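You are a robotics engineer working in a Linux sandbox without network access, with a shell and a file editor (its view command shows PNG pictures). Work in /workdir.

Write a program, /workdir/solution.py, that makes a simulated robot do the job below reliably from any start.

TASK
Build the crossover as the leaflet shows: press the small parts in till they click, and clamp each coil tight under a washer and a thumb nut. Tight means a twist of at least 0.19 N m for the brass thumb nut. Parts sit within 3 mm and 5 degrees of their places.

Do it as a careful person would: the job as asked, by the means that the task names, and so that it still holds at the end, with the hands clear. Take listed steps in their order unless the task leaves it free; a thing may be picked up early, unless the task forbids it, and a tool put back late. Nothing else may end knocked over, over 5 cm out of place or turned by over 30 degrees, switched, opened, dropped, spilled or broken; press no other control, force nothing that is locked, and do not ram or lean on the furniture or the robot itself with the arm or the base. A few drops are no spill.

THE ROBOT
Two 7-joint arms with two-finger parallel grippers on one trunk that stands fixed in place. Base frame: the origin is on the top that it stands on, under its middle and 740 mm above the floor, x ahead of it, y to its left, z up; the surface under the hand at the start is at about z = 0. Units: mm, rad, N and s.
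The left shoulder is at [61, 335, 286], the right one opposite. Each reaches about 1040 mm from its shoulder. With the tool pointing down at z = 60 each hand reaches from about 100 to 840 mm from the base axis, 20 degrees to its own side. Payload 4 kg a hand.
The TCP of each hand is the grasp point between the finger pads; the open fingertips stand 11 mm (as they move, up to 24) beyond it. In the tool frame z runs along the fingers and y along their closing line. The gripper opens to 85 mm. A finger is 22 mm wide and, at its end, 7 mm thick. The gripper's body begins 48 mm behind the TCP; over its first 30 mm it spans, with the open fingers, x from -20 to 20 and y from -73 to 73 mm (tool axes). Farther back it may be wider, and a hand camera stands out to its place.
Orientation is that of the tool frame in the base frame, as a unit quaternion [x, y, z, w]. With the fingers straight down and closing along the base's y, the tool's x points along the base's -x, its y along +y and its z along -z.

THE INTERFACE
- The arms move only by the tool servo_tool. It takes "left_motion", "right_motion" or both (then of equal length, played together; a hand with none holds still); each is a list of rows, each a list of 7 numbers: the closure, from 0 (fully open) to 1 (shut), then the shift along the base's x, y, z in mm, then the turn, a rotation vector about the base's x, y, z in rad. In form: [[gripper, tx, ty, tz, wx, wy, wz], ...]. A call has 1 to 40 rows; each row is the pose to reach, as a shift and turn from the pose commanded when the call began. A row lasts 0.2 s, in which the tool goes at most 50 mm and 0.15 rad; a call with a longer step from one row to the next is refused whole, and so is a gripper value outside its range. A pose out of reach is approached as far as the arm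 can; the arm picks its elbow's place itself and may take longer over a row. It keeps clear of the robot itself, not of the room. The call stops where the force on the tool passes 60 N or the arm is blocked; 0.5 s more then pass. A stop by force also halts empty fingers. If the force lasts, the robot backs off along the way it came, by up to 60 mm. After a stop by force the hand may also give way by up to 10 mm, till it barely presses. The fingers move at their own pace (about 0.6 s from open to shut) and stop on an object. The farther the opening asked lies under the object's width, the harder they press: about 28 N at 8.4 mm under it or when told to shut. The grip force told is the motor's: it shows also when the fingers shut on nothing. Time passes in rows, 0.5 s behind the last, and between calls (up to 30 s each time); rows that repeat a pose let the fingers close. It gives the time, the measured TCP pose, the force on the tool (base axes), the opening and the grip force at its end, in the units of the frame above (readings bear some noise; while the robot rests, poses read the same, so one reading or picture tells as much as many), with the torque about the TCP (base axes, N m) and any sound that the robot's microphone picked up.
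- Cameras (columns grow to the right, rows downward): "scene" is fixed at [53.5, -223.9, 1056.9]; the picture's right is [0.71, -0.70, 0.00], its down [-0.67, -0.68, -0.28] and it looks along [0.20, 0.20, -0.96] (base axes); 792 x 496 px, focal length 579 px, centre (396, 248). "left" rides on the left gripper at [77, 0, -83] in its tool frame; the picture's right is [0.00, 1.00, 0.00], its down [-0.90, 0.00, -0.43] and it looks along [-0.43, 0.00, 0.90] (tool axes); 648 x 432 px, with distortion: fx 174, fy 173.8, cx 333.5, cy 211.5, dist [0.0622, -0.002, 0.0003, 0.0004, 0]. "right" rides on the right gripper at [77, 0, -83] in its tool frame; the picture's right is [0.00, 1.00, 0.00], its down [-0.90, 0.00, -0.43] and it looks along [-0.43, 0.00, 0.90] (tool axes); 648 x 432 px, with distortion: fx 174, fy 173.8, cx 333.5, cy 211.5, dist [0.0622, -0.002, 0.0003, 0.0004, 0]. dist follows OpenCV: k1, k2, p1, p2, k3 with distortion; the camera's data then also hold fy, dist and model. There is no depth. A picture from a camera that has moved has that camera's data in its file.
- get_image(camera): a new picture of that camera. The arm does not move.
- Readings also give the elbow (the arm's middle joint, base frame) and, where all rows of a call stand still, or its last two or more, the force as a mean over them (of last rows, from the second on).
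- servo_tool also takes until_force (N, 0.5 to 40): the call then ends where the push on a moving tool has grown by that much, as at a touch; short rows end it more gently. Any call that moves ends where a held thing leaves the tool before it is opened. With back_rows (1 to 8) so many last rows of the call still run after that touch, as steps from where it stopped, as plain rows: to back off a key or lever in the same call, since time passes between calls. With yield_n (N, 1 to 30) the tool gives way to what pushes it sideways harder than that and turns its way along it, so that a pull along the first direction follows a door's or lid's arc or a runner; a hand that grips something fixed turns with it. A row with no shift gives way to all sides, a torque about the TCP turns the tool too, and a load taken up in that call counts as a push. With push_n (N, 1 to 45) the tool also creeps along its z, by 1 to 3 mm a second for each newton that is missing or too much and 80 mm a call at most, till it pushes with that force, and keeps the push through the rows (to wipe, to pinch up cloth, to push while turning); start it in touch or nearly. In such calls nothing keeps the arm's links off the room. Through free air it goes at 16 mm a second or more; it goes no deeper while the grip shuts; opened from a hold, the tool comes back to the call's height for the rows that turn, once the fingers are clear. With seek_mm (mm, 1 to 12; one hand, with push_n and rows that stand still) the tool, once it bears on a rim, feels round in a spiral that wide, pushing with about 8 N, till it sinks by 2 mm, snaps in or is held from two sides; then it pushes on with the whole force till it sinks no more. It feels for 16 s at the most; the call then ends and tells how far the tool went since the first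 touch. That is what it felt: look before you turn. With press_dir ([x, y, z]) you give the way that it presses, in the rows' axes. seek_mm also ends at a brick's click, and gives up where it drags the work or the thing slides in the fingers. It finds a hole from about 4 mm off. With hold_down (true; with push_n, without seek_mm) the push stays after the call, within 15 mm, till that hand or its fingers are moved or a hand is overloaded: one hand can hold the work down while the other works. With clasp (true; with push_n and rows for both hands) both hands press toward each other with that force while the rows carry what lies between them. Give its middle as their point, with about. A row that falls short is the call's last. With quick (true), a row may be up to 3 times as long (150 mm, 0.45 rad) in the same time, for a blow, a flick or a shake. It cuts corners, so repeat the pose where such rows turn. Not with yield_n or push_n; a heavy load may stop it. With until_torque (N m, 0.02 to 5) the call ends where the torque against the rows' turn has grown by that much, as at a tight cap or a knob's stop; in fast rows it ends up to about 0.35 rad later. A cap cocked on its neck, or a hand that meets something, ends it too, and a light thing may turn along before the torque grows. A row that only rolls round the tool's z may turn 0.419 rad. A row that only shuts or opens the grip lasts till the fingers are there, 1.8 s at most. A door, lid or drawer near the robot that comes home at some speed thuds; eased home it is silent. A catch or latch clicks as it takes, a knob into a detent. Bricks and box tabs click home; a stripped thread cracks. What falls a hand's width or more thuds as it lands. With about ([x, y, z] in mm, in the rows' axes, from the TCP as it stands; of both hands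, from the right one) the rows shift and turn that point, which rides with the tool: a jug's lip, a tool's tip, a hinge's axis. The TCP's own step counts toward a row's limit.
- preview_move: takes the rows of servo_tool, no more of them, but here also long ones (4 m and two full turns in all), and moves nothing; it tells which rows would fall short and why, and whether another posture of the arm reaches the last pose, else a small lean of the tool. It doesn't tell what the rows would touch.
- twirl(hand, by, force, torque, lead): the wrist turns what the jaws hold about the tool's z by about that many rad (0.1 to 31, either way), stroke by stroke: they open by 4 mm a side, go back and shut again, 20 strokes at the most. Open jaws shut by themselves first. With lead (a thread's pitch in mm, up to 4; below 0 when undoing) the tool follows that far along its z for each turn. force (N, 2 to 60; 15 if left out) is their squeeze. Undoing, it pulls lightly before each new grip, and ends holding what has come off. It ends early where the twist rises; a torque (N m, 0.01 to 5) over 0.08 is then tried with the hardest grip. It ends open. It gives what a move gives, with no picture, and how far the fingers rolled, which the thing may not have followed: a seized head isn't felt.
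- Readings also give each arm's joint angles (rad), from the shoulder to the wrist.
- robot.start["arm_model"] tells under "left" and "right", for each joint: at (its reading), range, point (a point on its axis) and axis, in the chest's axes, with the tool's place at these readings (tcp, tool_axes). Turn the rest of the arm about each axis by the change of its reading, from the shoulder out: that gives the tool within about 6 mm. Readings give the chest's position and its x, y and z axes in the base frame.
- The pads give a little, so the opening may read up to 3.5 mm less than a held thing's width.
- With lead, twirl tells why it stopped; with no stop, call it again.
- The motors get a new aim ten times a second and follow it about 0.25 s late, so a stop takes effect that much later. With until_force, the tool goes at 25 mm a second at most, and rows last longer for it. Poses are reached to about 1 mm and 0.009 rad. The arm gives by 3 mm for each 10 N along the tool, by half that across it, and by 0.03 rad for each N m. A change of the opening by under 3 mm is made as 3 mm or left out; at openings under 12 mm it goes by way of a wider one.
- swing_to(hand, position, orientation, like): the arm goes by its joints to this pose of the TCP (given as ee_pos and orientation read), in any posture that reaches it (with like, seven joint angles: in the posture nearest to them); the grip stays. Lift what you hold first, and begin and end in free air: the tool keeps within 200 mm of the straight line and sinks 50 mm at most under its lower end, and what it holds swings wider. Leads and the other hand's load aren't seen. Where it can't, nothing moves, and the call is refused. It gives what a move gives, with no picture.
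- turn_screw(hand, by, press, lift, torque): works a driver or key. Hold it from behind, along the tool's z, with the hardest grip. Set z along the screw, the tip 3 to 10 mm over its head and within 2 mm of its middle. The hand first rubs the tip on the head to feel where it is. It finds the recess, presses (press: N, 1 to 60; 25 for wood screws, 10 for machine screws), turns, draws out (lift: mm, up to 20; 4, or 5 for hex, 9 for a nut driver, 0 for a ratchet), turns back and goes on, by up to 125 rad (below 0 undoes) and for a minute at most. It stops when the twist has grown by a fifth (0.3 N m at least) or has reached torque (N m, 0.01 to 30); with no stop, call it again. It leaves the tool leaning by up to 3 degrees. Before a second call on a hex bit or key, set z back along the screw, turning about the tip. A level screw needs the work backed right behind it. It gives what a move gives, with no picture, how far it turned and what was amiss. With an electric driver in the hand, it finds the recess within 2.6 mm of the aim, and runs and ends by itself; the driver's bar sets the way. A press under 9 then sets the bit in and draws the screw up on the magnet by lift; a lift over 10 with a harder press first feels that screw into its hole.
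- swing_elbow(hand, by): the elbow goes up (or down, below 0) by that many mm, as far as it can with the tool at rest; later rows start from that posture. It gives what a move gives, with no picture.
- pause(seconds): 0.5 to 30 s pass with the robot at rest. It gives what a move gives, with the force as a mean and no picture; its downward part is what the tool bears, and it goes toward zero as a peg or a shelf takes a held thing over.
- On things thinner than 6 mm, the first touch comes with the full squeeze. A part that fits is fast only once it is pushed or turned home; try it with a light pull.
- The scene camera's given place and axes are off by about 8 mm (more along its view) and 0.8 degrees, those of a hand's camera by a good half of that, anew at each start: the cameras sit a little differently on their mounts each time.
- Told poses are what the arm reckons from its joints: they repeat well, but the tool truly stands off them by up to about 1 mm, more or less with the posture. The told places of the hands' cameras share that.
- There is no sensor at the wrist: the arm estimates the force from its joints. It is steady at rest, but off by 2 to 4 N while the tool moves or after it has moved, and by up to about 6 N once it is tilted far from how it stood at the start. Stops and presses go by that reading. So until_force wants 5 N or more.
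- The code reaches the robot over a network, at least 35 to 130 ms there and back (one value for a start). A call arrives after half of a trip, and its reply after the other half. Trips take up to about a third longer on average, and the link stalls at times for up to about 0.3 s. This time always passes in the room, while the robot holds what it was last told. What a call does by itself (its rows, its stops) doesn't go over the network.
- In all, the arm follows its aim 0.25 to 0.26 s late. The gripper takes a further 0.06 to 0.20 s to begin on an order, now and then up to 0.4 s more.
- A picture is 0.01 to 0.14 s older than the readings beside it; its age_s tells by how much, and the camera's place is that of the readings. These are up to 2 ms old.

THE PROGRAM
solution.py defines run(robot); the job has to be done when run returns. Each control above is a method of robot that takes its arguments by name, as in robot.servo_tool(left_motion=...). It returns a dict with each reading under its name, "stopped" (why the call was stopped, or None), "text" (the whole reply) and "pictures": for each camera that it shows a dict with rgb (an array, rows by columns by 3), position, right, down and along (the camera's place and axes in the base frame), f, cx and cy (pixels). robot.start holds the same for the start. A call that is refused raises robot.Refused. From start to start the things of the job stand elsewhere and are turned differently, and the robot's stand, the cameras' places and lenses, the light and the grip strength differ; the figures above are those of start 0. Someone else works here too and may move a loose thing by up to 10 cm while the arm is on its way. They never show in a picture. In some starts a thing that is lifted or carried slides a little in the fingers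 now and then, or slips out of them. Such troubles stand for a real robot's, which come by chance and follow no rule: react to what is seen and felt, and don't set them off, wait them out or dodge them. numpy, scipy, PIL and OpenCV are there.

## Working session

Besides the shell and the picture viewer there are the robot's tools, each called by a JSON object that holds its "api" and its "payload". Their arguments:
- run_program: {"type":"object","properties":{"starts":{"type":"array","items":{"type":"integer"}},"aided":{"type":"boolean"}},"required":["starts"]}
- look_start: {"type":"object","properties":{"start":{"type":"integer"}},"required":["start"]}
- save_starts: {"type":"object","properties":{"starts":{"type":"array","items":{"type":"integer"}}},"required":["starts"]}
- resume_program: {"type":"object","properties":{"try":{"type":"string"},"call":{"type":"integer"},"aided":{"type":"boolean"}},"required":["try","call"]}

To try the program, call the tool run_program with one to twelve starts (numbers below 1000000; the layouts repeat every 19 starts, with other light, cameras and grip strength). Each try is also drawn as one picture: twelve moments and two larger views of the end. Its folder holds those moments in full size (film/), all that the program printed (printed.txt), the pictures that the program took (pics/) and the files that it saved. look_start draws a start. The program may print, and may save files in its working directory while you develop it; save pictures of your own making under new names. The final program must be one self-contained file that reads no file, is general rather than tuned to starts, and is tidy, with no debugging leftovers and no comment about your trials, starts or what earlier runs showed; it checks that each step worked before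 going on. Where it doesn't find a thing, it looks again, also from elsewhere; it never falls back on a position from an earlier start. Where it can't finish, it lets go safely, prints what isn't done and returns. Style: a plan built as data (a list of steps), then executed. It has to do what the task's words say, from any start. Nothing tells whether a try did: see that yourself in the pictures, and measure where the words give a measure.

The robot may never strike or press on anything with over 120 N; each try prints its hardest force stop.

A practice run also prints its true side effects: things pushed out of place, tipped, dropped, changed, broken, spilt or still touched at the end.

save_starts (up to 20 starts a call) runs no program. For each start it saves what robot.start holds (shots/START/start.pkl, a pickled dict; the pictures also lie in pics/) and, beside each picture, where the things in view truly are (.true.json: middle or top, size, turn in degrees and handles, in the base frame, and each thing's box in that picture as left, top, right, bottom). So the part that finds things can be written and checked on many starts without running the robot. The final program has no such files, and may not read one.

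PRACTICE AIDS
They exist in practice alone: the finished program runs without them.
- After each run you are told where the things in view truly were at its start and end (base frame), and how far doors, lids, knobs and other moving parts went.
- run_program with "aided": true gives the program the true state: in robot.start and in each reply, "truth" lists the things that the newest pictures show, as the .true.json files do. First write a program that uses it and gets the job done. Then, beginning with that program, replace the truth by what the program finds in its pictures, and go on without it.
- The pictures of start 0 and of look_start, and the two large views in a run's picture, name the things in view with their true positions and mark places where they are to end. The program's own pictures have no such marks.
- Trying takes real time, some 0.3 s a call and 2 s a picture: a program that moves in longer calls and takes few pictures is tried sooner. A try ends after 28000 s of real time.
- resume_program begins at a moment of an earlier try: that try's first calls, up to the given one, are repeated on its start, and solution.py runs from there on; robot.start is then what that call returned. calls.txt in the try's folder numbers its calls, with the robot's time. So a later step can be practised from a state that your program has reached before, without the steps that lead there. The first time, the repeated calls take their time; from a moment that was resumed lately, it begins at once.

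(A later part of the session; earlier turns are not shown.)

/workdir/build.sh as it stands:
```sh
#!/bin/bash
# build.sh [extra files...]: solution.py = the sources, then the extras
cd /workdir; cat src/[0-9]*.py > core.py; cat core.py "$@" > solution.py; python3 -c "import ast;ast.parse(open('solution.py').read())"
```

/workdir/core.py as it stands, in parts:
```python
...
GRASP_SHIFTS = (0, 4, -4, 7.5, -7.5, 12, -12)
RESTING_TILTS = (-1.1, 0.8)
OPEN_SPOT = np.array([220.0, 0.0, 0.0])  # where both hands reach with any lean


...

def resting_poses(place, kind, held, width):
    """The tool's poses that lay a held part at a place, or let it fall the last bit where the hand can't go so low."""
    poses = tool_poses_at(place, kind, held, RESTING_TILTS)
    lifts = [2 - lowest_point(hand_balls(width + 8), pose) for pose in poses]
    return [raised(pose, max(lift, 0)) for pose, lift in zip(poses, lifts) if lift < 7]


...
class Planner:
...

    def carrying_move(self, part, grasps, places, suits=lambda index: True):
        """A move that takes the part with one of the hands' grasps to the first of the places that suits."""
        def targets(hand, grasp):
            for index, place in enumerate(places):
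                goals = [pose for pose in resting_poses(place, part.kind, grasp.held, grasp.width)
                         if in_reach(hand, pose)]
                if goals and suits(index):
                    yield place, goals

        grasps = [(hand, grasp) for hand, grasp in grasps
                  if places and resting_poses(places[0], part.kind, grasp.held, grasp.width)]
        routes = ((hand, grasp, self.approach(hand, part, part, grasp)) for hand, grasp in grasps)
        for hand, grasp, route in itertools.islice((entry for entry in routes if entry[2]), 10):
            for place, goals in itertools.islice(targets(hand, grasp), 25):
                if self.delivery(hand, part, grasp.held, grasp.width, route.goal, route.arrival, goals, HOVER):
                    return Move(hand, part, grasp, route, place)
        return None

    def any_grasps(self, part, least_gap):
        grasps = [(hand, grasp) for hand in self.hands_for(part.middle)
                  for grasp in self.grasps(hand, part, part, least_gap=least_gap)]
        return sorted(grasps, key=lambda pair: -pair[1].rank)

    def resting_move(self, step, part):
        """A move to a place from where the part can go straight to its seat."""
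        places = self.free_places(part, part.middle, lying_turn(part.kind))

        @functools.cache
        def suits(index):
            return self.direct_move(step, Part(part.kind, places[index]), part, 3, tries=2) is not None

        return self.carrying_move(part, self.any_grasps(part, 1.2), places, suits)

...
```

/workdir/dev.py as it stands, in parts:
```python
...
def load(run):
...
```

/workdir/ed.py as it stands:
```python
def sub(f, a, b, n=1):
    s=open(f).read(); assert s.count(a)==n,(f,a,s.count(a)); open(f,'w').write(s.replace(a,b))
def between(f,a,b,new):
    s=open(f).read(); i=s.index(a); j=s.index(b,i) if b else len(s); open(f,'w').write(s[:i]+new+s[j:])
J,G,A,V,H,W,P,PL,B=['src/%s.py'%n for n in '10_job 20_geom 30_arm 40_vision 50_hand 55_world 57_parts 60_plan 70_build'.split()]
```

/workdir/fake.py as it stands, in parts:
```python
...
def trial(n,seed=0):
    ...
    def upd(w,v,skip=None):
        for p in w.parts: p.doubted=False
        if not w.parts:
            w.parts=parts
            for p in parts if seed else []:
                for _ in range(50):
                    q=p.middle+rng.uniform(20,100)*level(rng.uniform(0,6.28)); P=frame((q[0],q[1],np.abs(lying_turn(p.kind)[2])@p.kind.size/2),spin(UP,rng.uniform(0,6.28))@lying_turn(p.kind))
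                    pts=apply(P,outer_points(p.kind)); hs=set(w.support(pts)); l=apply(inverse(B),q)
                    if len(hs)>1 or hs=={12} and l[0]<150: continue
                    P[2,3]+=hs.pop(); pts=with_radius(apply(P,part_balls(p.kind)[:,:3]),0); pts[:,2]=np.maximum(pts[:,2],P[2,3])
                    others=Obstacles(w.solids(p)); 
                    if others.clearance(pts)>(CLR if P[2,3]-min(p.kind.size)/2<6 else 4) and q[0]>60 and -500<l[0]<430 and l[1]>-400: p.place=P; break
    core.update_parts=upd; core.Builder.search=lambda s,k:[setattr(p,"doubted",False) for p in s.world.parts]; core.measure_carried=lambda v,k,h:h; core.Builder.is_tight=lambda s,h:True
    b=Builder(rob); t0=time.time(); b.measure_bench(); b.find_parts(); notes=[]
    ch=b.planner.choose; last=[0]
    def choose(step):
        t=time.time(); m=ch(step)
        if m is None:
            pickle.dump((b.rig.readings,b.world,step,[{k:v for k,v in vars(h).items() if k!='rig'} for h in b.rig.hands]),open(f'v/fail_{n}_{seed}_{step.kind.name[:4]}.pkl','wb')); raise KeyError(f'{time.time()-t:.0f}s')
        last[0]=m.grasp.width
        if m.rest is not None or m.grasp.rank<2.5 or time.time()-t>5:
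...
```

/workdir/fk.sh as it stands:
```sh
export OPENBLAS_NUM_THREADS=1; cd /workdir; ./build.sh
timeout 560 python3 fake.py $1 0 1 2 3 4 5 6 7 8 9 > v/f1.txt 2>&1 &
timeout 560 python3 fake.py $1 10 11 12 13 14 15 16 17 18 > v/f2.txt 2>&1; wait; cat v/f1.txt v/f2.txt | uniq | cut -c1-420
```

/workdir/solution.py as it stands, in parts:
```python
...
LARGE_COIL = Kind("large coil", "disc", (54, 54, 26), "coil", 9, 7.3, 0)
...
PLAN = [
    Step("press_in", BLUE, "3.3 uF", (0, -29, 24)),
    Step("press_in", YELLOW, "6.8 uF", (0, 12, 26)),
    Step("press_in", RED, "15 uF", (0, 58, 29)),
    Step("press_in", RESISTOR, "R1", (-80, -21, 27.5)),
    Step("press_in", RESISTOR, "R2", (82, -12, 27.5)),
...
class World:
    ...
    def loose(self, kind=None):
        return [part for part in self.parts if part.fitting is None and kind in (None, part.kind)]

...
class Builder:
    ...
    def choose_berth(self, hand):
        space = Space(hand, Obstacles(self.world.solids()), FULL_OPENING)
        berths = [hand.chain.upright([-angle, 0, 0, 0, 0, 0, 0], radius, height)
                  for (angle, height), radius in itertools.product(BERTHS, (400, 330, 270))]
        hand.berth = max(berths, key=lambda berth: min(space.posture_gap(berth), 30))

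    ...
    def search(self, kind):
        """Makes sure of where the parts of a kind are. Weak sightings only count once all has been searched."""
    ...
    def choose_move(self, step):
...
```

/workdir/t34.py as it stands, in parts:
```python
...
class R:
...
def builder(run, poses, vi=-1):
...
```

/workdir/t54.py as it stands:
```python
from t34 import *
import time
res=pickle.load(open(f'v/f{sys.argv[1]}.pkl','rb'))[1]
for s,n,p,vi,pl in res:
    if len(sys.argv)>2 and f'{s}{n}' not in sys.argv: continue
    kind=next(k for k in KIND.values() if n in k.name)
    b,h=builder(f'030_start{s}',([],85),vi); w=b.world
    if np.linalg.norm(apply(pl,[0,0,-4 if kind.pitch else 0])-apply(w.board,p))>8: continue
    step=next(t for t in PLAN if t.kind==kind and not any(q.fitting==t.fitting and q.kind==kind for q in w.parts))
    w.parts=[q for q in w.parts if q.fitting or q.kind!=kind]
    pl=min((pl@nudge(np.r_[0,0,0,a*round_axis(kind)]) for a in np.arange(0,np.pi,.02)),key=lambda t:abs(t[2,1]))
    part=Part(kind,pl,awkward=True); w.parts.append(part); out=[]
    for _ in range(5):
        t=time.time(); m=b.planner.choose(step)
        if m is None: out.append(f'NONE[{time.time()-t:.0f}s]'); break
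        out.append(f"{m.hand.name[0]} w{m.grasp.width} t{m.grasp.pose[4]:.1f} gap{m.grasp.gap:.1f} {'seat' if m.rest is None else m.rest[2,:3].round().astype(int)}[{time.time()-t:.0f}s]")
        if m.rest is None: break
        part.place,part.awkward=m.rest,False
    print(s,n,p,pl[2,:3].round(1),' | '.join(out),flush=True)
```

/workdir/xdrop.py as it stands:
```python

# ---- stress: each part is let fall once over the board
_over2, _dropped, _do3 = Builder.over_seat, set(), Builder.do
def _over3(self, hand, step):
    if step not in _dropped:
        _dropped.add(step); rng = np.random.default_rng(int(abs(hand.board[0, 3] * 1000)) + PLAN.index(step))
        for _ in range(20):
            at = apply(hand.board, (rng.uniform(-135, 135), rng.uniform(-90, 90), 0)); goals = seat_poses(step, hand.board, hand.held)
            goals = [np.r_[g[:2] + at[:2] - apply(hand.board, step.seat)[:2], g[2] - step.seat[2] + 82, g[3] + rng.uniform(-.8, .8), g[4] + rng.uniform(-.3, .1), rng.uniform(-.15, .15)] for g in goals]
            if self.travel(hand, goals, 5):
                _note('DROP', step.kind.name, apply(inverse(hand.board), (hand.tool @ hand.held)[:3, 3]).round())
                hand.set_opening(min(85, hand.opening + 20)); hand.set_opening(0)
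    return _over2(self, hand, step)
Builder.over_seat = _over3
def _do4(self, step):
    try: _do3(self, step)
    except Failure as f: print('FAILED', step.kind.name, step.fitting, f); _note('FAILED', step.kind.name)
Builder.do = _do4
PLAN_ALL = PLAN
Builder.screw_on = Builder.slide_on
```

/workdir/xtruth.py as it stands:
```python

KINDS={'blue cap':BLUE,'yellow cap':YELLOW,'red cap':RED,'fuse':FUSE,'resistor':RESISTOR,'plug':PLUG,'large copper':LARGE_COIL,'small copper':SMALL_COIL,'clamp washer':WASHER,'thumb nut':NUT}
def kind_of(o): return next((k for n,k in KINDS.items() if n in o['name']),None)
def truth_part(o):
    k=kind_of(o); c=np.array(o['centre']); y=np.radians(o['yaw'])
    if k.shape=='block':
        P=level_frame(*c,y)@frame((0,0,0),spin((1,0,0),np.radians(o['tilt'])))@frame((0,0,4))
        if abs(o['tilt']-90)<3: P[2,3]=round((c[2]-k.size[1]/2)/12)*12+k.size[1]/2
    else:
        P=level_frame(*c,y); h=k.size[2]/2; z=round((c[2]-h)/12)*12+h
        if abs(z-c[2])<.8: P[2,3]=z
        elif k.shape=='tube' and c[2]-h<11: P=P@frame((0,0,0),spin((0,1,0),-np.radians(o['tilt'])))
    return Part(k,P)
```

```bash
cd /workdir && sed -i 's/def upd(w,v):/def upd(w,v,skip=None):/; s/for p in w.parts: p.doubted=False/for p in w.parts: p.doubted=False/; s/core.update_parts=upd;/core.update_parts=upd; core.Builder.search=lambda s,k:[setattr(p,"doubted",False) for p in s.world.parts];/' fake.py && bash fk.sh 0,1
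```

```text
0 0 10s sim 642 *yell *resi *term *term(r0.9)
1 0 10s sim 668 *red *resi *resi *term
2 0 8s sim 697 *red *resi *term(r1.6) *wash
3 0 101s sim 734 *red *resi *resi *fuse(r0.6) *term[43s] *term[43s] *term *thum
4 0 12s sim 591 *resi *resi *term *term
5 0 10s sim 650 none *term *term *smal *wash
6 0 10s sim 657 *resi *term *term(r-5.0) *thum
7 0 9s sim 639 *red *resi *term *term *wash *wash
8 0 24s sim 765 *red *resi *resi[10s] *term *term(r1.8)
9 0 12s sim 645 *resi *resi *term[6s] *term
0 1 9s sim 549 *yell term(r2.1) *term(r1.9)
1 1 32s sim 672 *red *resi *resi *term *term(r-0.4)[23s]
2 1 13s sim 707 *red *resi *resi *term term(r1.8) *term *wash
3 1 14s sim 670 *resi *resi *term *term(r1.5)
4 1 7s sim 598 *blue resi(r2.0) resi(r2.0) term(r1.8) *term *smal
5 1 13s sim 662 *blue resi(r2.2) none *term(r2.3) *term *smal
6 1 10s sim 604 *resi *resi *smal *thum
7 1 11s sim 650 *resi *fuse(r1.7) *term *term *wash *wash
8 1 33s sim 756 *blue(r2.4) *yell *red *resi *term(r2.0) *term(r2.2)[21s] *smal
9 1 13s sim 614 blue(r1.5) *resi *resi *term
10 0 11s sim 608 *blue *resi *resi *term
11 0 11s sim 673 *resi *fuse *term(r0.8) *term none
12 0 12s sim 699 yell(r1.6) *resi *resi *term *larg none *wash
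13 0 8s sim 674 *red *resi *resi *term *term
14 0 10s sim 623 yell(r2.1) *resi *term term(r2.1) *term *wash
15 0 8s sim 635 *blue(r1.4) *red *term *term
16 0 14s sim 646 *resi *resi *term *term(r1.7) *thum
17 0 14s sim 645 *resi *resi *term *thum
18 0 5s sim 529 yell(r2.2) none *term
10 1 35s sim 619 *blue *resi[26s] *term
11 1 22s sim 696 *resi[6s] *resi *fuse *term *term none *thum
12 1 50s sim 761 *yell resi(r2.0) *resi *term *term *larg[37s] none *wash
13 1 15s sim 665 *red *resi *resi *fuse term(r1.8) *term
14 1 8s sim 629 *resi *term *term *wash
15 1 7s sim 619 resi(r1.8) *resi *term *wash
16 1 23s sim 704 *yell *red *resi[5s] *resi *term *term *thum
17 1 14s sim 645 resi(r2.0) *resi *term *term *wash *thum
18 1 5s sim 559 none *term
```

```bash
cd /workdir && cat > e3.py <<'EOF'
from ed import *
sub(PL,'def resting_poses(place, kind, held, width):','def resting_poses(place, kind, held, width, drop=DROP):')
sub(PL,'if lift < 7]','if lift < drop]')
sub(PL,'RESTING_TILTS = (-1.1, 0.8)\n','RESTING_TILTS = (-1.1, 0.8)\nDROP = 14  # the most that a part is let fall where there is no other way to turn it over\n')
sub(PL,'def carrying_move(self, part, grasps, places, suits=','def carrying_move(self, part, grasps, places, drop=DROP, suits=')
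sub(PL,'''resting_poses(place, part.kind, grasp.held, grasp.width)
''','''resting_poses(place, part.kind, grasp.held, grasp.width, drop)
''')
sub(PL,'resting_poses(places[0], part.kind, grasp.held, grasp.width)]','resting_poses(places[0], part.kind, grasp.held, grasp.width, drop)]')
sub(PL,'self.any_grasps(part, 1.2), places, suits)','self.any_grasps(part, 1.2), places, 3, suits)')
EOF
python3 e3.py; ./build.sh; export OPENBLAS_NUM_THREADS=1; (timeout 300 python3 t54.py 1 > v/c1.txt 2>&1 & timeout 300 python3 t54.py 0 > v/c2.txt 2>&1; wait; cat v/c1.txt v/c2.txt); ./build.sh xtruth.py xlog.py xspy.py xdrop.py
```

```text
43 yellow (81, -48, 22) [-0.1  0.   1. ] r w38 t-0.3 gap3.6 [0 0 1][2s] | r w20 t0.0 gap7.0 seat[0s]
44 terminal (-123, 35, 24) [-0. -0.  1.] r w27 t0.6 gap4.8 [0 1 0][4s] | l w27 t-0.9 gap7.0 seat[0s]
46 terminal (-54, -44, 21) [-0.2 -0.3  0.9] l w27 t-0.6 gap5.3 [0 1 0][3s] | l w27 t-0.9 gap7.0 seat[0s]
47 yellow (-3, 53, 20) [0. 0. 1.] l w38 t-0.3 gap0.1 [0 0 1][6s] | l w20 t0.0 gap7.0 seat[0s]
47 small (14, 91, 20) [-0.8  0.   0.5] l w42 t0.0 gap5.3 [0 0 1][3s] | l w42 t0.0 gap7.0 seat[0s]
48 yellow (146, 32, 19) [-1. -0. -0.] r w20 t-1.0 gap5.9 [0 0 1][1s] | r w20 t0.0 gap7.0 seat[0s]
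49 resistor (-153, 52, 11) [-0.  -0.1 -1. ] r w48 t0.8 gap3.9 [0 1 0][3s] | r w13 t0.0 gap7.0 [0 1 0][4s] | l w48 t-0.9 gap7.0 seat[0s]
49 large (-32, 104, 27) [-1.  0.  0.] r w26 t0.0 gap5.1 [-1  0  0][1s] | l w54 t0.6 gap7.0 [0 0 1][1s] | r w54 t0.0 gap7.0 seat[0s]
49 washer (55, 72, 16) [ 0.1 -0.   1. ] r w28 t-0.3 gap4.3 [0 0 1][5s] | l w28 t0.0 gap7.0 seat[0s]
51 terminal (-75, 0, 26) [-1. -0.  0.] l w26 t0.6 gap-0.1 [0 1 0][8s] | l w27 t0.0 gap7.0 [0 1 0][1s] | l w27 t-0.9 gap7.0 seat[0s]
53 washer (-70, -3, 26) [-1.   0.   0.2] l w28 t-0.6 gap1.9 [0 0 1][6s] | l w28 t0.0 gap7.0 seat[0s]
47 washer (11, 26, 30) [ 0.3 -0.   1. ] l w28 t-0.3 gap6.1 [0 0 1][8s] | l w28 t0.0 gap7.0 seat[0s]
43 blue (3, 7, 20) [-0.  0. -1.] l w30 t0.8 gap1.1 [0 0 1][6s] | l w16 t0.0 gap7.0 seat[0s]
44 resistor (114, -34, 22) [-0.  -0.1 -1. ] l w48 t0.8 gap4.0 [0 1 0][5s] | l w13 t0.0 gap7.0 [0 1 0][3s] | r w48 t-0.9 gap7.0 seat[0s]
44 large (67, 25, 39) [-0.8  0.   0.6] l w54 t0.0 gap1.4 [0 0 1][2s] | l w54 t0.0 gap7.0 seat[0s]
46 yellow (63, 22, 32) [-1.  0.  0.] l w20 t-1.0 gap6.5 [0 0 1][3s] | r w20 t0.0 gap7.0 seat[0s]
46 large (0, 7, 42) [-0.2  0.   1. ] l w54 t0.0 gap7.0 [0 0 1][4s] | l w54 t0.0 gap7.0 seat[0s]
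48 small (-51, -47, 32) [ 1. -0.  0.] r w20 t-0.3 gap5.3 [1 0 0][5s] | r w42 t0.6 gap7.0 [0 0 1][1s] | r w42 t0.0 gap7.0 seat[0s]
49 fuse (-29, -17, 18) [-0.1 -0.   1. ] l w12 t0.0 gap2.5 [0 0 1][2s] | l w12 t0.0 gap7.0 seat[0s]
51 large (-39, -59, 39) [-1.  0. -0.] l w26 t0.0 gap7.0 [-1  0  0][5s] | l w54 t0.6 gap7.0 [0 0 1][1s] | l w54 t0.0 gap7.0 seat[0s]
52 resistor (-10, 35, 22) [-0.  -0.4  0.9] l w48 t0.6 gap2.4 [0 1 0][5s] | l w48 t-0.9 gap7.0 seat[0s]
53 resistor (-148, 24, 11) [-0.2  0.2  1. ] r w48 t0.8 gap4.6 [0 1 0][1s] | l w48 t-0.9 gap6.8 seat[0s]
53 thumb (-54, 62, 24) [-0.8 -0.   0.6] r w26 t0.0 gap1.5 [0 0 1][2s] | l w26 t0.0 gap7.0 seat[0s]
```

{"api": "run_program", "payload": {"starts": [70,71,72,73,74,75], "aided": true}}

```text
start 70: the program crashed; ended at 137 s after 56 calls; force stops 0; side effects: none; picture: runs/032_start70/film.png
truly, at the start (base frame, mm): large copper coil middle [351.0, 200.0, 13.0], turned -33.0 degrees; nylon clamp washer middle [156.0, 129.0, 4.0], turned 115.0 degrees; small copper coil middle [93.0, 42.0, 10.0], turned -49.0 degrees; nylon clamp washer middle [492.0, 350.0, 4.0], turned 169.0 degrees; brass thumb nut middle [291.0, 322.0, 8.0], turned 94.0 degrees; brass thumb nut middle [421.0, 237.0, 8.0], turned -67.0 degrees; red capacitor middle [362.0, -385.0, 13.0], turned 47.0 degrees; yellow capacitor middle [440.0, -382.0, 10.0], turned -97.0 degrees; blue capacitor middle [480.0, -318.0, 8.0], turned -29.0 degrees; cartridge fuse middle [194.0, -362.0, 6.0], turned -74.0 degrees; ceramic resistor middle [471.0, 84.0, 7.0], turned -82.0 degrees; ceramic resistor middle [133.0, -250.0, 7.0], turned -20.0 degrees; terminal plug middle [210.0, 18.0, 8.0], turned -159.0 degrees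; terminal plug middle [135.0, -60.0, 8.0], turned 8.0 degrees; leaflet middle [594.0, 79.0, 133.0], turned -90.0 degrees; spine board middle [340.0, -436.0, 50.0], turned 0.0 degrees
truly, at the end (base frame, mm): large copper coil middle [351.0, 200.0, 13.0], turned -33.0 degrees; nylon clamp washer middle [156.0, 129.0, 4.0], turned 115.0 degrees; small copper coil middle [93.0, 42.0, 10.0], turned -49.0 degrees; nylon clamp washer middle [492.0, 350.0, 4.0], turned 169.0 degrees; brass thumb nut middle [291.0, 322.0, 8.0], turned 94.0 degrees; brass thumb nut middle [421.0, 237.0, 8.0], turned -67.0 degrees; red capacitor middle [362.0, -385.0, 13.0], turned 47.0 degrees; yellow capacitor middle [440.0, -382.0, 10.0], turned -97.0 degrees; blue capacitor middle [480.0, -318.0, 8.0], turned -29.0 degrees; cartridge fuse middle [194.0, -362.0, 6.0], turned -74.0 degrees; ceramic resistor middle [471.0, 84.0, 7.0], turned -82.0 degrees; ceramic resistor middle [133.0, -250.0, 7.0], turned -20.0 degrees; terminal plug middle [210.0, 18.0, 8.0], turned -159.0 degrees; terminal plug middle [135.0, -60.0, 8.0], turned 8.0 degrees; crossover board middle [340.0, 20.0, 27.0], turned -90.0 degrees; leaflet middle [594.0, 79.0, 133.0], turned -90.0 degrees
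real 121 s; sim 136.7
Traceback (most recent call last):
  File "solution.py", line 2084, in run
    _run(robot)
    ~~~~^^^^^^^
  File "solution.py", line 2023, in run
    builder.find_parts()
    ~~~~~~~~~~~~~~~~~~^^
  File "solution.py", line 1753, in find_parts
    update_parts(self.world, self.survey(right) + self.survey(left))
    ~~~~~~~~~~~~^^^^^^^^^^^^^^^^^^^^^^^^^^^^^^^^^^^^^^^^^^^^^^^^^^^^
  File "solution.py", line 2135, in update_parts
    ch = [f"{'?' * p.doubted}{p.kind.name}{' new' + str(p.middle.round(0)) if id(p) not in before else ''}" for p in world.parts
             ~~~~^~~~~~~~~~~
TypeError: can't multiply sequence by non-int of type 'numpy.bool'

start 71: the program crashed; ended at 137 s after 60 calls; force stops 0; side effects: none; picture: runs/032_start71/film.png
truly, at the start (base frame, mm): large copper coil middle [203.0, 72.0, 13.0], turned -156.0 degrees; nylon clamp washer middle [210.0, 458.0, 4.0], turned -97.0 degrees; small copper coil middle [532.0, 469.0, 10.0], turned -31.0 degrees; nylon clamp washer middle [305.0, 293.0, 4.0], turned -42.0 degrees; brass thumb nut middle [471.0, 286.0, 8.0], turned 59.0 degrees; brass thumb nut middle [508.0, 395.0, 8.0], turned -81.0 degrees; red capacitor middle [235.0, -16.0, 13.0], turned 74.0 degrees; yellow capacitor middle [406.0, -254.0, 10.0], turned 145.0 degrees; blue capacitor middle [296.0, -145.0, 20.0], turned 87.0 degrees; cartridge fuse middle [457.0, -157.0, 18.0], turned 109.0 degrees; ceramic resistor middle [182.0, -65.0, 7.0], turned 89.0 degrees; ceramic resistor middle [203.0, -177.0, 7.0], turned -102.0 degrees; terminal plug middle [652.0, -192.0, 8.0], turned 95.0 degrees; terminal plug middle [319.0, -265.0, 8.0], turned 7.0 degrees; spine board middle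 [390.0, -336.0, 50.0], turned 0.0 degrees; end board middle [390.0, -372.0, 50.0], turned 0.0 degrees
truly, at the end (base frame, mm): large copper coil middle [203.0, 72.0, 13.0], turned -156.0 degrees; nylon clamp washer middle [210.0, 458.0, 4.0], turned -97.0 degrees; small copper coil middle [532.0, 469.0, 10.0], turned -31.0 degrees; nylon clamp washer middle [305.0, 293.0, 4.0], turned -42.0 degrees; brass thumb nut middle [471.0, 286.0, 8.0], turned 59.0 degrees; brass thumb nut middle [508.0, 395.0, 8.0], turned -81.0 degrees; red capacitor middle [235.0, -16.0, 13.0], turned 74.0 degrees; yellow capacitor middle [406.0, -254.0, 10.0], turned 145.0 degrees; blue capacitor middle [296.0, -145.0, 20.0], turned 87.0 degrees; cartridge fuse middle [457.0, -157.0, 18.0], turned 109.0 degrees; ceramic resistor middle [182.0, -65.0, 7.0], turned 89.0 degrees; ceramic resistor middle [203.0, -177.0, 7.0], turned -102.0 degrees; terminal plug middle [652.0, -192.0, 8.0], turned 95.0 degrees; terminal plug middle [319.0, -265.0, 8.0], turned 7.0 degrees; leaflet middle [644.0, 126.0, 133.0], turned -89.0 degrees; crossover board middle [390.0, 120.0, 27.0], turned -90.0 degrees
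real 123 s; sim 137.0
Traceback (most recent call last):
  File "solution.py", line 2084, in run
    _run(robot)
    ~~~~^^^^^^^
  File "solution.py", line 2023, in run
    builder.find_parts()
    ~~~~~~~~~~~~~~~~~~^^
  File "solution.py", line 1753, in find_parts
    update_parts(self.world, self.survey(right) + self.survey(left))
    ~~~~~~~~~~~~^^^^^^^^^^^^^^^^^^^^^^^^^^^^^^^^^^^^^^^^^^^^^^^^^^^^
  File "solution.py", line 2135, in update_parts
    ch = [f"{'?' * p.doubted}{p.kind.name}{' new' + str(p.middle.round(0)) if id(p) not in before else ''}" for p in world.parts
             ~~~~^~~~~~~~~~~
TypeError: can't multiply sequence by non-int of type 'numpy.bool'

start 72: the program crashed; ended at 139 s after 60 calls; force stops 0; side effects: none; picture: runs/032_start72/film.png
truly, at the start (base frame, mm): large copper coil middle [360.0, 285.0, 13.0], turned 71.0 degrees; nylon clamp washer middle [211.0, 252.0, 4.0], turned 127.0 degrees; small copper coil middle [333.0, 454.0, 10.0], turned 3.0 degrees; nylon clamp washer middle [274.0, 115.0, 4.0], turned -8.0 degrees; brass thumb nut middle [495.0, 349.0, 8.0], turned 65.0 degrees; brass thumb nut middle [284.0, 250.0, 8.0], turned -54.0 degrees; red capacitor middle [285.0, -298.0, 20.0], turned 91.0 degrees; yellow capacitor middle [229.0, -234.0, 10.0], turned -17.0 degrees; blue capacitor middle [519.0, -193.0, 8.0], turned 107.0 degrees; cartridge fuse middle [463.0, -267.0, 18.0], turned 10.0 degrees; ceramic resistor middle [482.0, -104.0, 7.0], turned 171.0 degrees; ceramic resistor middle [225.0, -9.0, 7.0], turned -169.0 degrees; terminal plug middle [593.0, -287.0, 8.0], turned 118.0 degrees; terminal plug middle [143.0, -127.0, 8.0], turned -158.0 degrees; spine board middle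 [390.0, -386.0, 50.0], turned 0.0 degrees; leaflet middle [639.0, 86.0, 133.0], turned -89.0 degrees
truly, at the end (base frame, mm): large copper coil middle [360.0, 285.0, 13.0], turned 71.0 degrees; nylon clamp washer middle [211.0, 252.0, 4.0], turned 127.0 degrees; small copper coil middle [333.0, 454.0, 10.0], turned 3.0 degrees; nylon clamp washer middle [274.0, 115.0, 4.0], turned -8.0 degrees; brass thumb nut middle [495.0, 349.0, 8.0], turned 65.0 degrees; brass thumb nut middle [284.0, 250.0, 8.0], turned -54.0 degrees; red capacitor middle [285.0, -298.0, 20.0], turned 91.0 degrees; yellow capacitor middle [229.0, -234.0, 10.0], turned -17.0 degrees; blue capacitor middle [519.0, -193.0, 8.0], turned 107.0 degrees; cartridge fuse middle [463.0, -267.0, 18.0], turned 10.0 degrees; ceramic resistor middle [482.0, -104.0, 7.0], turned 171.0 degrees; ceramic resistor middle [225.0, -9.0, 7.0], turned -169.0 degrees; terminal plug middle [593.0, -287.0, 8.0], turned 118.0 degrees; terminal plug middle [143.0, -127.0, 8.0], turned -158.0 degrees; leaflet middle [639.0, 86.0, 133.0], turned -89.0 degrees; crossover board middle [390.0, 70.0, 27.0], turned -90.0 degrees
real 129 s; sim 138.6
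Traceback (most recent call last):
  File "solution.py", line 2084, in run
    _run(robot)
    ~~~~^^^^^^^
  File "solution.py", line 2023, in run
    builder.find_parts()
    ~~~~~~~~~~~~~~~~~~^^
  File "solution.py", line 1753, in find_parts
    update_parts(self.world, self.survey(right) + self.survey(left))
    ~~~~~~~~~~~~^^^^^^^^^^^^^^^^^^^^^^^^^^^^^^^^^^^^^^^^^^^^^^^^^^^^
  File "solution.py", line 2135, in update_parts
    ch = [f"{'?' * p.doubted}{p.kind.name}{' new' + str(p.middle.round(0)) if id(p) not in before else ''}" for p in world.parts
             ~~~~^~~~~~~~~~~
TypeError: can't multiply sequence by non-int of type 'numpy.bool'

start 73: the program crashed; ended at 128 s after 59 calls; force stops 0; side effects: none; picture: runs/032_start73/film.png
truly, at the start (base frame, mm): large copper coil middle [409.0, 328.0, 13.0], turned 80.0 degrees; nylon clamp washer middle [270.0, 250.0, 4.0], turned -131.0 degrees; small copper coil middle [360.0, 149.0, 10.0], turned -18.0 degrees; nylon clamp washer middle [172.0, 79.0, 4.0], turned -57.0 degrees; brass thumb nut middle [153.0, 133.0, 8.0], turned -38.0 degrees; brass thumb nut middle [126.0, 265.0, 8.0], turned -156.0 degrees; red capacitor middle [195.0, -239.0, 13.0], turned -70.0 degrees; yellow capacitor middle [353.0, -414.0, 10.0], turned 113.0 degrees; blue capacitor middle [466.0, -400.0, 8.0], turned -120.0 degrees; cartridge fuse middle [290.0, -345.0, 18.0], turned -155.0 degrees; ceramic resistor middle [106.0, -62.0, 7.0], turned -109.0 degrees; ceramic resistor middle [513.0, -318.0, 7.0], turned -17.0 degrees; terminal plug middle [216.0, -79.0, 8.0], turned -135.0 degrees; terminal plug middle [297.0, -204.0, 8.0], turned 12.0 degrees; leaflet middle [591.0, -2.0, 133.0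], turned -89.0 degrees; spine board middle [340.0, -486.0, 50.0], turned 0.0 degrees
truly, at the end (base frame, mm): large copper coil middle [409.0, 328.0, 13.0], turned 80.0 degrees; nylon clamp washer middle [270.0, 250.0, 4.0], turned -131.0 degrees; small copper coil middle [360.0, 149.0, 10.0], turned -18.0 degrees; nylon clamp washer middle [172.0, 79.0, 4.0], turned -57.0 degrees; brass thumb nut middle [153.0, 133.0, 8.0], turned -38.0 degrees; brass thumb nut middle [126.0, 265.0, 8.0], turned -156.0 degrees; red capacitor middle [195.0, -239.0, 13.0], turned -70.0 degrees; yellow capacitor middle [353.0, -414.0, 10.0], turned 113.0 degrees; blue capacitor middle [466.0, -400.0, 8.0], turned -120.0 degrees; cartridge fuse middle [290.0, -345.0, 18.0], turned -155.0 degrees; ceramic resistor middle [106.0, -62.0, 7.0], turned -109.0 degrees; ceramic resistor middle [513.0, -318.0, 7.0], turned -17.0 degrees; terminal plug middle [216.0, -79.0, 8.0], turned -135.0 degrees; terminal plug middle [297.0, -204.0, 8.0], turned 12.0 degrees; leaflet middle [591.0, -2.0, 133.0], turned -89.0 degrees; crossover board middle [340.0, -30.0, 27.0], turned -90.0 degrees
real 116 s; sim 127.7
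Traceback (most recent call last):
  File "solution.py", line 2084, in run
    _run(robot)
    ~~~~^^^^^^^
  File "solution.py", line 2023, in run
    builder.find_parts()
    ~~~~~~~~~~~~~~~~~~^^
  File "solution.py", line 1753, in find_parts
    update_parts(self.world, self.survey(right) + self.survey(left))
    ~~~~~~~~~~~~^^^^^^^^^^^^^^^^^^^^^^^^^^^^^^^^^^^^^^^^^^^^^^^^^^^^
  File "solution.py", line 2135, in update_parts
    ch = [f"{'?' * p.doubted}{p.kind.name}{' new' + str(p.middle.round(0)) if id(p) not in before else ''}" for p in world.parts
             ~~~~^~~~~~~~~~~
TypeError: can't multiply sequence by non-int of type 'numpy.bool'

start 74: the program crashed; ended at 122 s after 57 calls; force stops 0; side effects: none; picture: runs/032_start74/film.png
truly, at the start (base frame, mm): large copper coil middle [474.0, 301.0, 13.0], turned -67.0 degrees; nylon clamp washer middle [320.0, 453.0, 4.0], turned 99.0 degrees; small copper coil middle [423.0, 392.0, 10.0], turned -94.0 degrees; nylon clamp washer middle [277.0, 240.0, 4.0], turned -30.0 degrees; brass thumb nut middle [266.0, 409.0, 8.0], turned -14.0 degrees; brass thumb nut middle [157.0, 147.0, 8.0], turned 79.0 degrees; red capacitor middle [200.0, -281.0, 13.0], turned 57.0 degrees; yellow capacitor middle [225.0, 74.0, 10.0], turned -78.0 degrees; blue capacitor middle [320.0, -130.0, 20.0], turned -129.0 degrees; cartridge fuse middle [167.0, -151.0, 6.0], turned 62.0 degrees; ceramic resistor middle [411.0, -100.0, 7.0], turned -9.0 degrees; ceramic resistor middle [383.0, -316.0, 7.0], turned 148.0 degrees; terminal plug middle [546.0, -273.0, 8.0], turned -82.0 degrees; terminal plug middle [169.0, -73.0, 8.0], turned -49.0 degrees; leaflet middle [578.0, 4.0, 133.0], turned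 -86.0 degrees; crossover board middle [340.0, 70.0, 27.0], turned -90.0 degrees
truly, at the end (base frame, mm): large copper coil middle [474.0, 301.0, 13.0], turned -67.0 degrees; nylon clamp washer middle [320.0, 453.0, 4.0], turned 99.0 degrees; small copper coil middle [423.0, 392.0, 10.0], turned -94.0 degrees; nylon clamp washer middle [277.0, 240.0, 4.0], turned -30.0 degrees; brass thumb nut middle [266.0, 409.0, 8.0], turned -14.0 degrees; brass thumb nut middle [157.0, 147.0, 8.0], turned 79.0 degrees; red capacitor middle [200.0, -281.0, 13.0], turned 57.0 degrees; yellow capacitor middle [225.0, 74.0, 10.0], turned -78.0 degrees; blue capacitor middle [320.0, -130.0, 20.0], turned -129.0 degrees; cartridge fuse middle [167.0, -151.0, 6.0], turned 62.0 degrees; ceramic resistor middle [411.0, -100.0, 7.0], turned -9.0 degrees; ceramic resistor middle [383.0, -316.0, 7.0], turned 148.0 degrees; terminal plug middle [546.0, -273.0, 8.0], turned -82.0 degrees; terminal plug middle [169.0, -73.0, 8.0], turned -49.0 degrees; crossover board middle [340.0, 70.0, 27.0], turned -90.0 degrees; leaflet middle [578.0, 4.0, 133.0], turned -86.0 degrees
real 116 s; sim 121.7
Traceback (most recent call last):
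  File "solution.py", line 2084, in run
    _run(robot)
    ~~~~^^^^^^^
  File "solution.py", line 2023, in run
    builder.find_parts()
    ~~~~~~~~~~~~~~~~~~^^
  File "solution.py", line 1753, in find_parts
    update_parts(self.world, self.survey(right) + self.survey(left))
    ~~~~~~~~~~~~^^^^^^^^^^^^^^^^^^^^^^^^^^^^^^^^^^^^^^^^^^^^^^^^^^^^
  File "solution.py", line 2135, in update_parts
    ch = [f"{'?' * p.doubted}{p.kind.name}{' new' + str(p.middle.round(0)) if id(p) not in before else ''}" for p in world.parts
             ~~~~^~~~~~~~~~~
TypeError: can't multiply sequence by non-int of type 'numpy.bool'

start 75: the program crashed; ended at 119 s after 58 calls; force stops 0; side effects: none; picture: runs/032_start75/film.png
truly, at the start (base frame, mm): large copper coil middle [534.0, 337.0, 13.0], turned -177.0 degrees; nylon clamp washer middle [369.0, 240.0, 4.0], turned -98.0 degrees; small copper coil middle [287.0, 200.0, 10.0], turned 139.0 degrees; nylon clamp washer middle [432.0, 310.0, 4.0], turned -119.0 degrees; brass thumb nut middle [203.0, -35.0, 8.0], turned -79.0 degrees; brass thumb nut middle [402.0, 191.0, 8.0], turned -34.0 degrees; red capacitor middle [444.0, -262.0, 25.0], turned -154.0 degrees; yellow capacitor middle [367.0, -363.0, 10.0], turned 171.0 degrees; blue capacitor middle [563.0, -326.0, 8.0], turned -158.0 degrees; cartridge fuse middle [219.0, -79.0, 6.0], turned -3.0 degrees; ceramic resistor middle [110.0, -155.0, 7.0], turned 23.0 degrees; ceramic resistor middle [199.0, -174.0, 7.0], turned 106.0 degrees; terminal plug middle [569.0, -382.0, 8.0], turned -173.0 degrees; terminal plug middle [558.0, -240.0, 8.0], turned 139.0 degrees; leaflet middle [617.0, 14.0, 133.0], turned -85.0 degrees; crossover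 board middle [390.0, 20.0, 27.0], turned -90.0 degrees
truly, at the end (base frame, mm): large copper coil middle [534.0, 337.0, 13.0], turned -177.0 degrees; nylon clamp washer middle [369.0, 240.0, 4.0], turned -98.0 degrees; small copper coil middle [287.0, 200.0, 10.0], turned 139.0 degrees; nylon clamp washer middle [432.0, 310.0, 4.0], turned -119.0 degrees; brass thumb nut middle [203.0, -35.0, 8.0], turned -79.0 degrees; brass thumb nut middle [402.0, 191.0, 8.0], turned -34.0 degrees; red capacitor middle [444.0, -262.0, 25.0], turned -154.0 degrees; yellow capacitor middle [367.0, -363.0, 10.0], turned 171.0 degrees; blue capacitor middle [563.0, -326.0, 8.0], turned -158.0 degrees; cartridge fuse middle [219.0, -79.0, 6.0], turned -3.0 degrees; ceramic resistor middle [110.0, -155.0, 7.0], turned 23.0 degrees; ceramic resistor middle [199.0, -174.0, 7.0], turned 106.0 degrees; terminal plug middle [569.0, -382.0, 8.0], turned -173.0 degrees; terminal plug middle [558.0, -240.0, 8.0], turned 139.0 degrees; crossover board middle [390.0, 20.0, 27.0], turned -90.0 degrees; leaflet middle [617.0, 14.0, 133.0], turned -85.0 degrees
real 116 s; sim 119.2
Traceback (most recent call last):
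  File "solution.py", line 2084, in run
    _run(robot)
    ~~~~^^^^^^^
  File "solution.py", line 2023, in run
    builder.find_parts()
    ~~~~~~~~~~~~~~~~~~^^
  File "solution.py", line 1753, in find_parts
    update_parts(self.world, self.survey(right) + self.survey(left))
    ~~~~~~~~~~~~^^^^^^^^^^^^^^^^^^^^^^^^^^^^^^^^^^^^^^^^^^^^^^^^^^^^
  File "solution.py", line 2135, in update_parts
    ch = [f"{'?' * p.doubted}{p.kind.name}{' new' + str(p.middle.round(0)) if id(p) not in before else ''}" for p in world.parts
             ~~~~^~~~~~~~~~~
TypeError: can't multiply sequence by non-int of type 'numpy.bool'
```

```bash
cd /workdir && sed -i "s/'?' \* p.doubted/'?' * int(p.doubted)/" xspy.py && ./build.sh xtruth.py xlog.py xspy.py xdrop.py && cat > t55.py <<'EOF'
import os,runpy
from t34 import *
b0,h=builder('030_start44',([],85),143); L,vs=load('030_start44'); os.chdir('/tmp')
S=runpy.run_path('/workdir/solution.py'); S=S['Builder'].search.__globals__
r=R(); r.start=b0.rig.readings; b=S['Builder'](r); b.world=S['World'](b0.world.board); b.world.leaflet,b.world.leaflet_half=b0.world.leaflet,b0.world.leaflet_half; b.planner=S['Planner'](b.rig,b.world)
for x in b.rig.hands: b.choose_berth(x); x.mount,x.board=L['cal'][x.name]
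for q in b0.world.parts:
    p=S['Part'](q.kind,q.place); p.fitting=q.fitting; p.doubted=q.kind==LARGE_COIL; b.world.parts.append(p)
V=[v for v in vs[143:175] if v.caller=='look_over']
def look_over(hand,point,height=250,turn=0): return min(V,key=lambda v:np.linalg.norm((v.eye-point)[:2]))
b.look_over=look_over
b.search(LARGE_COIL); print([(p.middle,p.awkward) for p in b.world.loose(LARGE_COIL)]); m=b.choose_move(PLAN[8]); print(m.grasp.gap)
print(open('trace.txt').read())
EOF
python3 t55.py
```

```text
[(array([414.22, -45.76,  36.89]), True)]
1.810234571618878
    UPDATE 5 1.9s 420MB ['?resistor'] {'large coil': 1}
    LEADS large coil [[66.0, 24.0, 36.0]] 4s
    INSPECT large coil 5 0.95 awk [66. 24. 36.] [ 0.8 -0.   0.6] true[ 1.8  0.1 -2.9] tilt 50 2s
```

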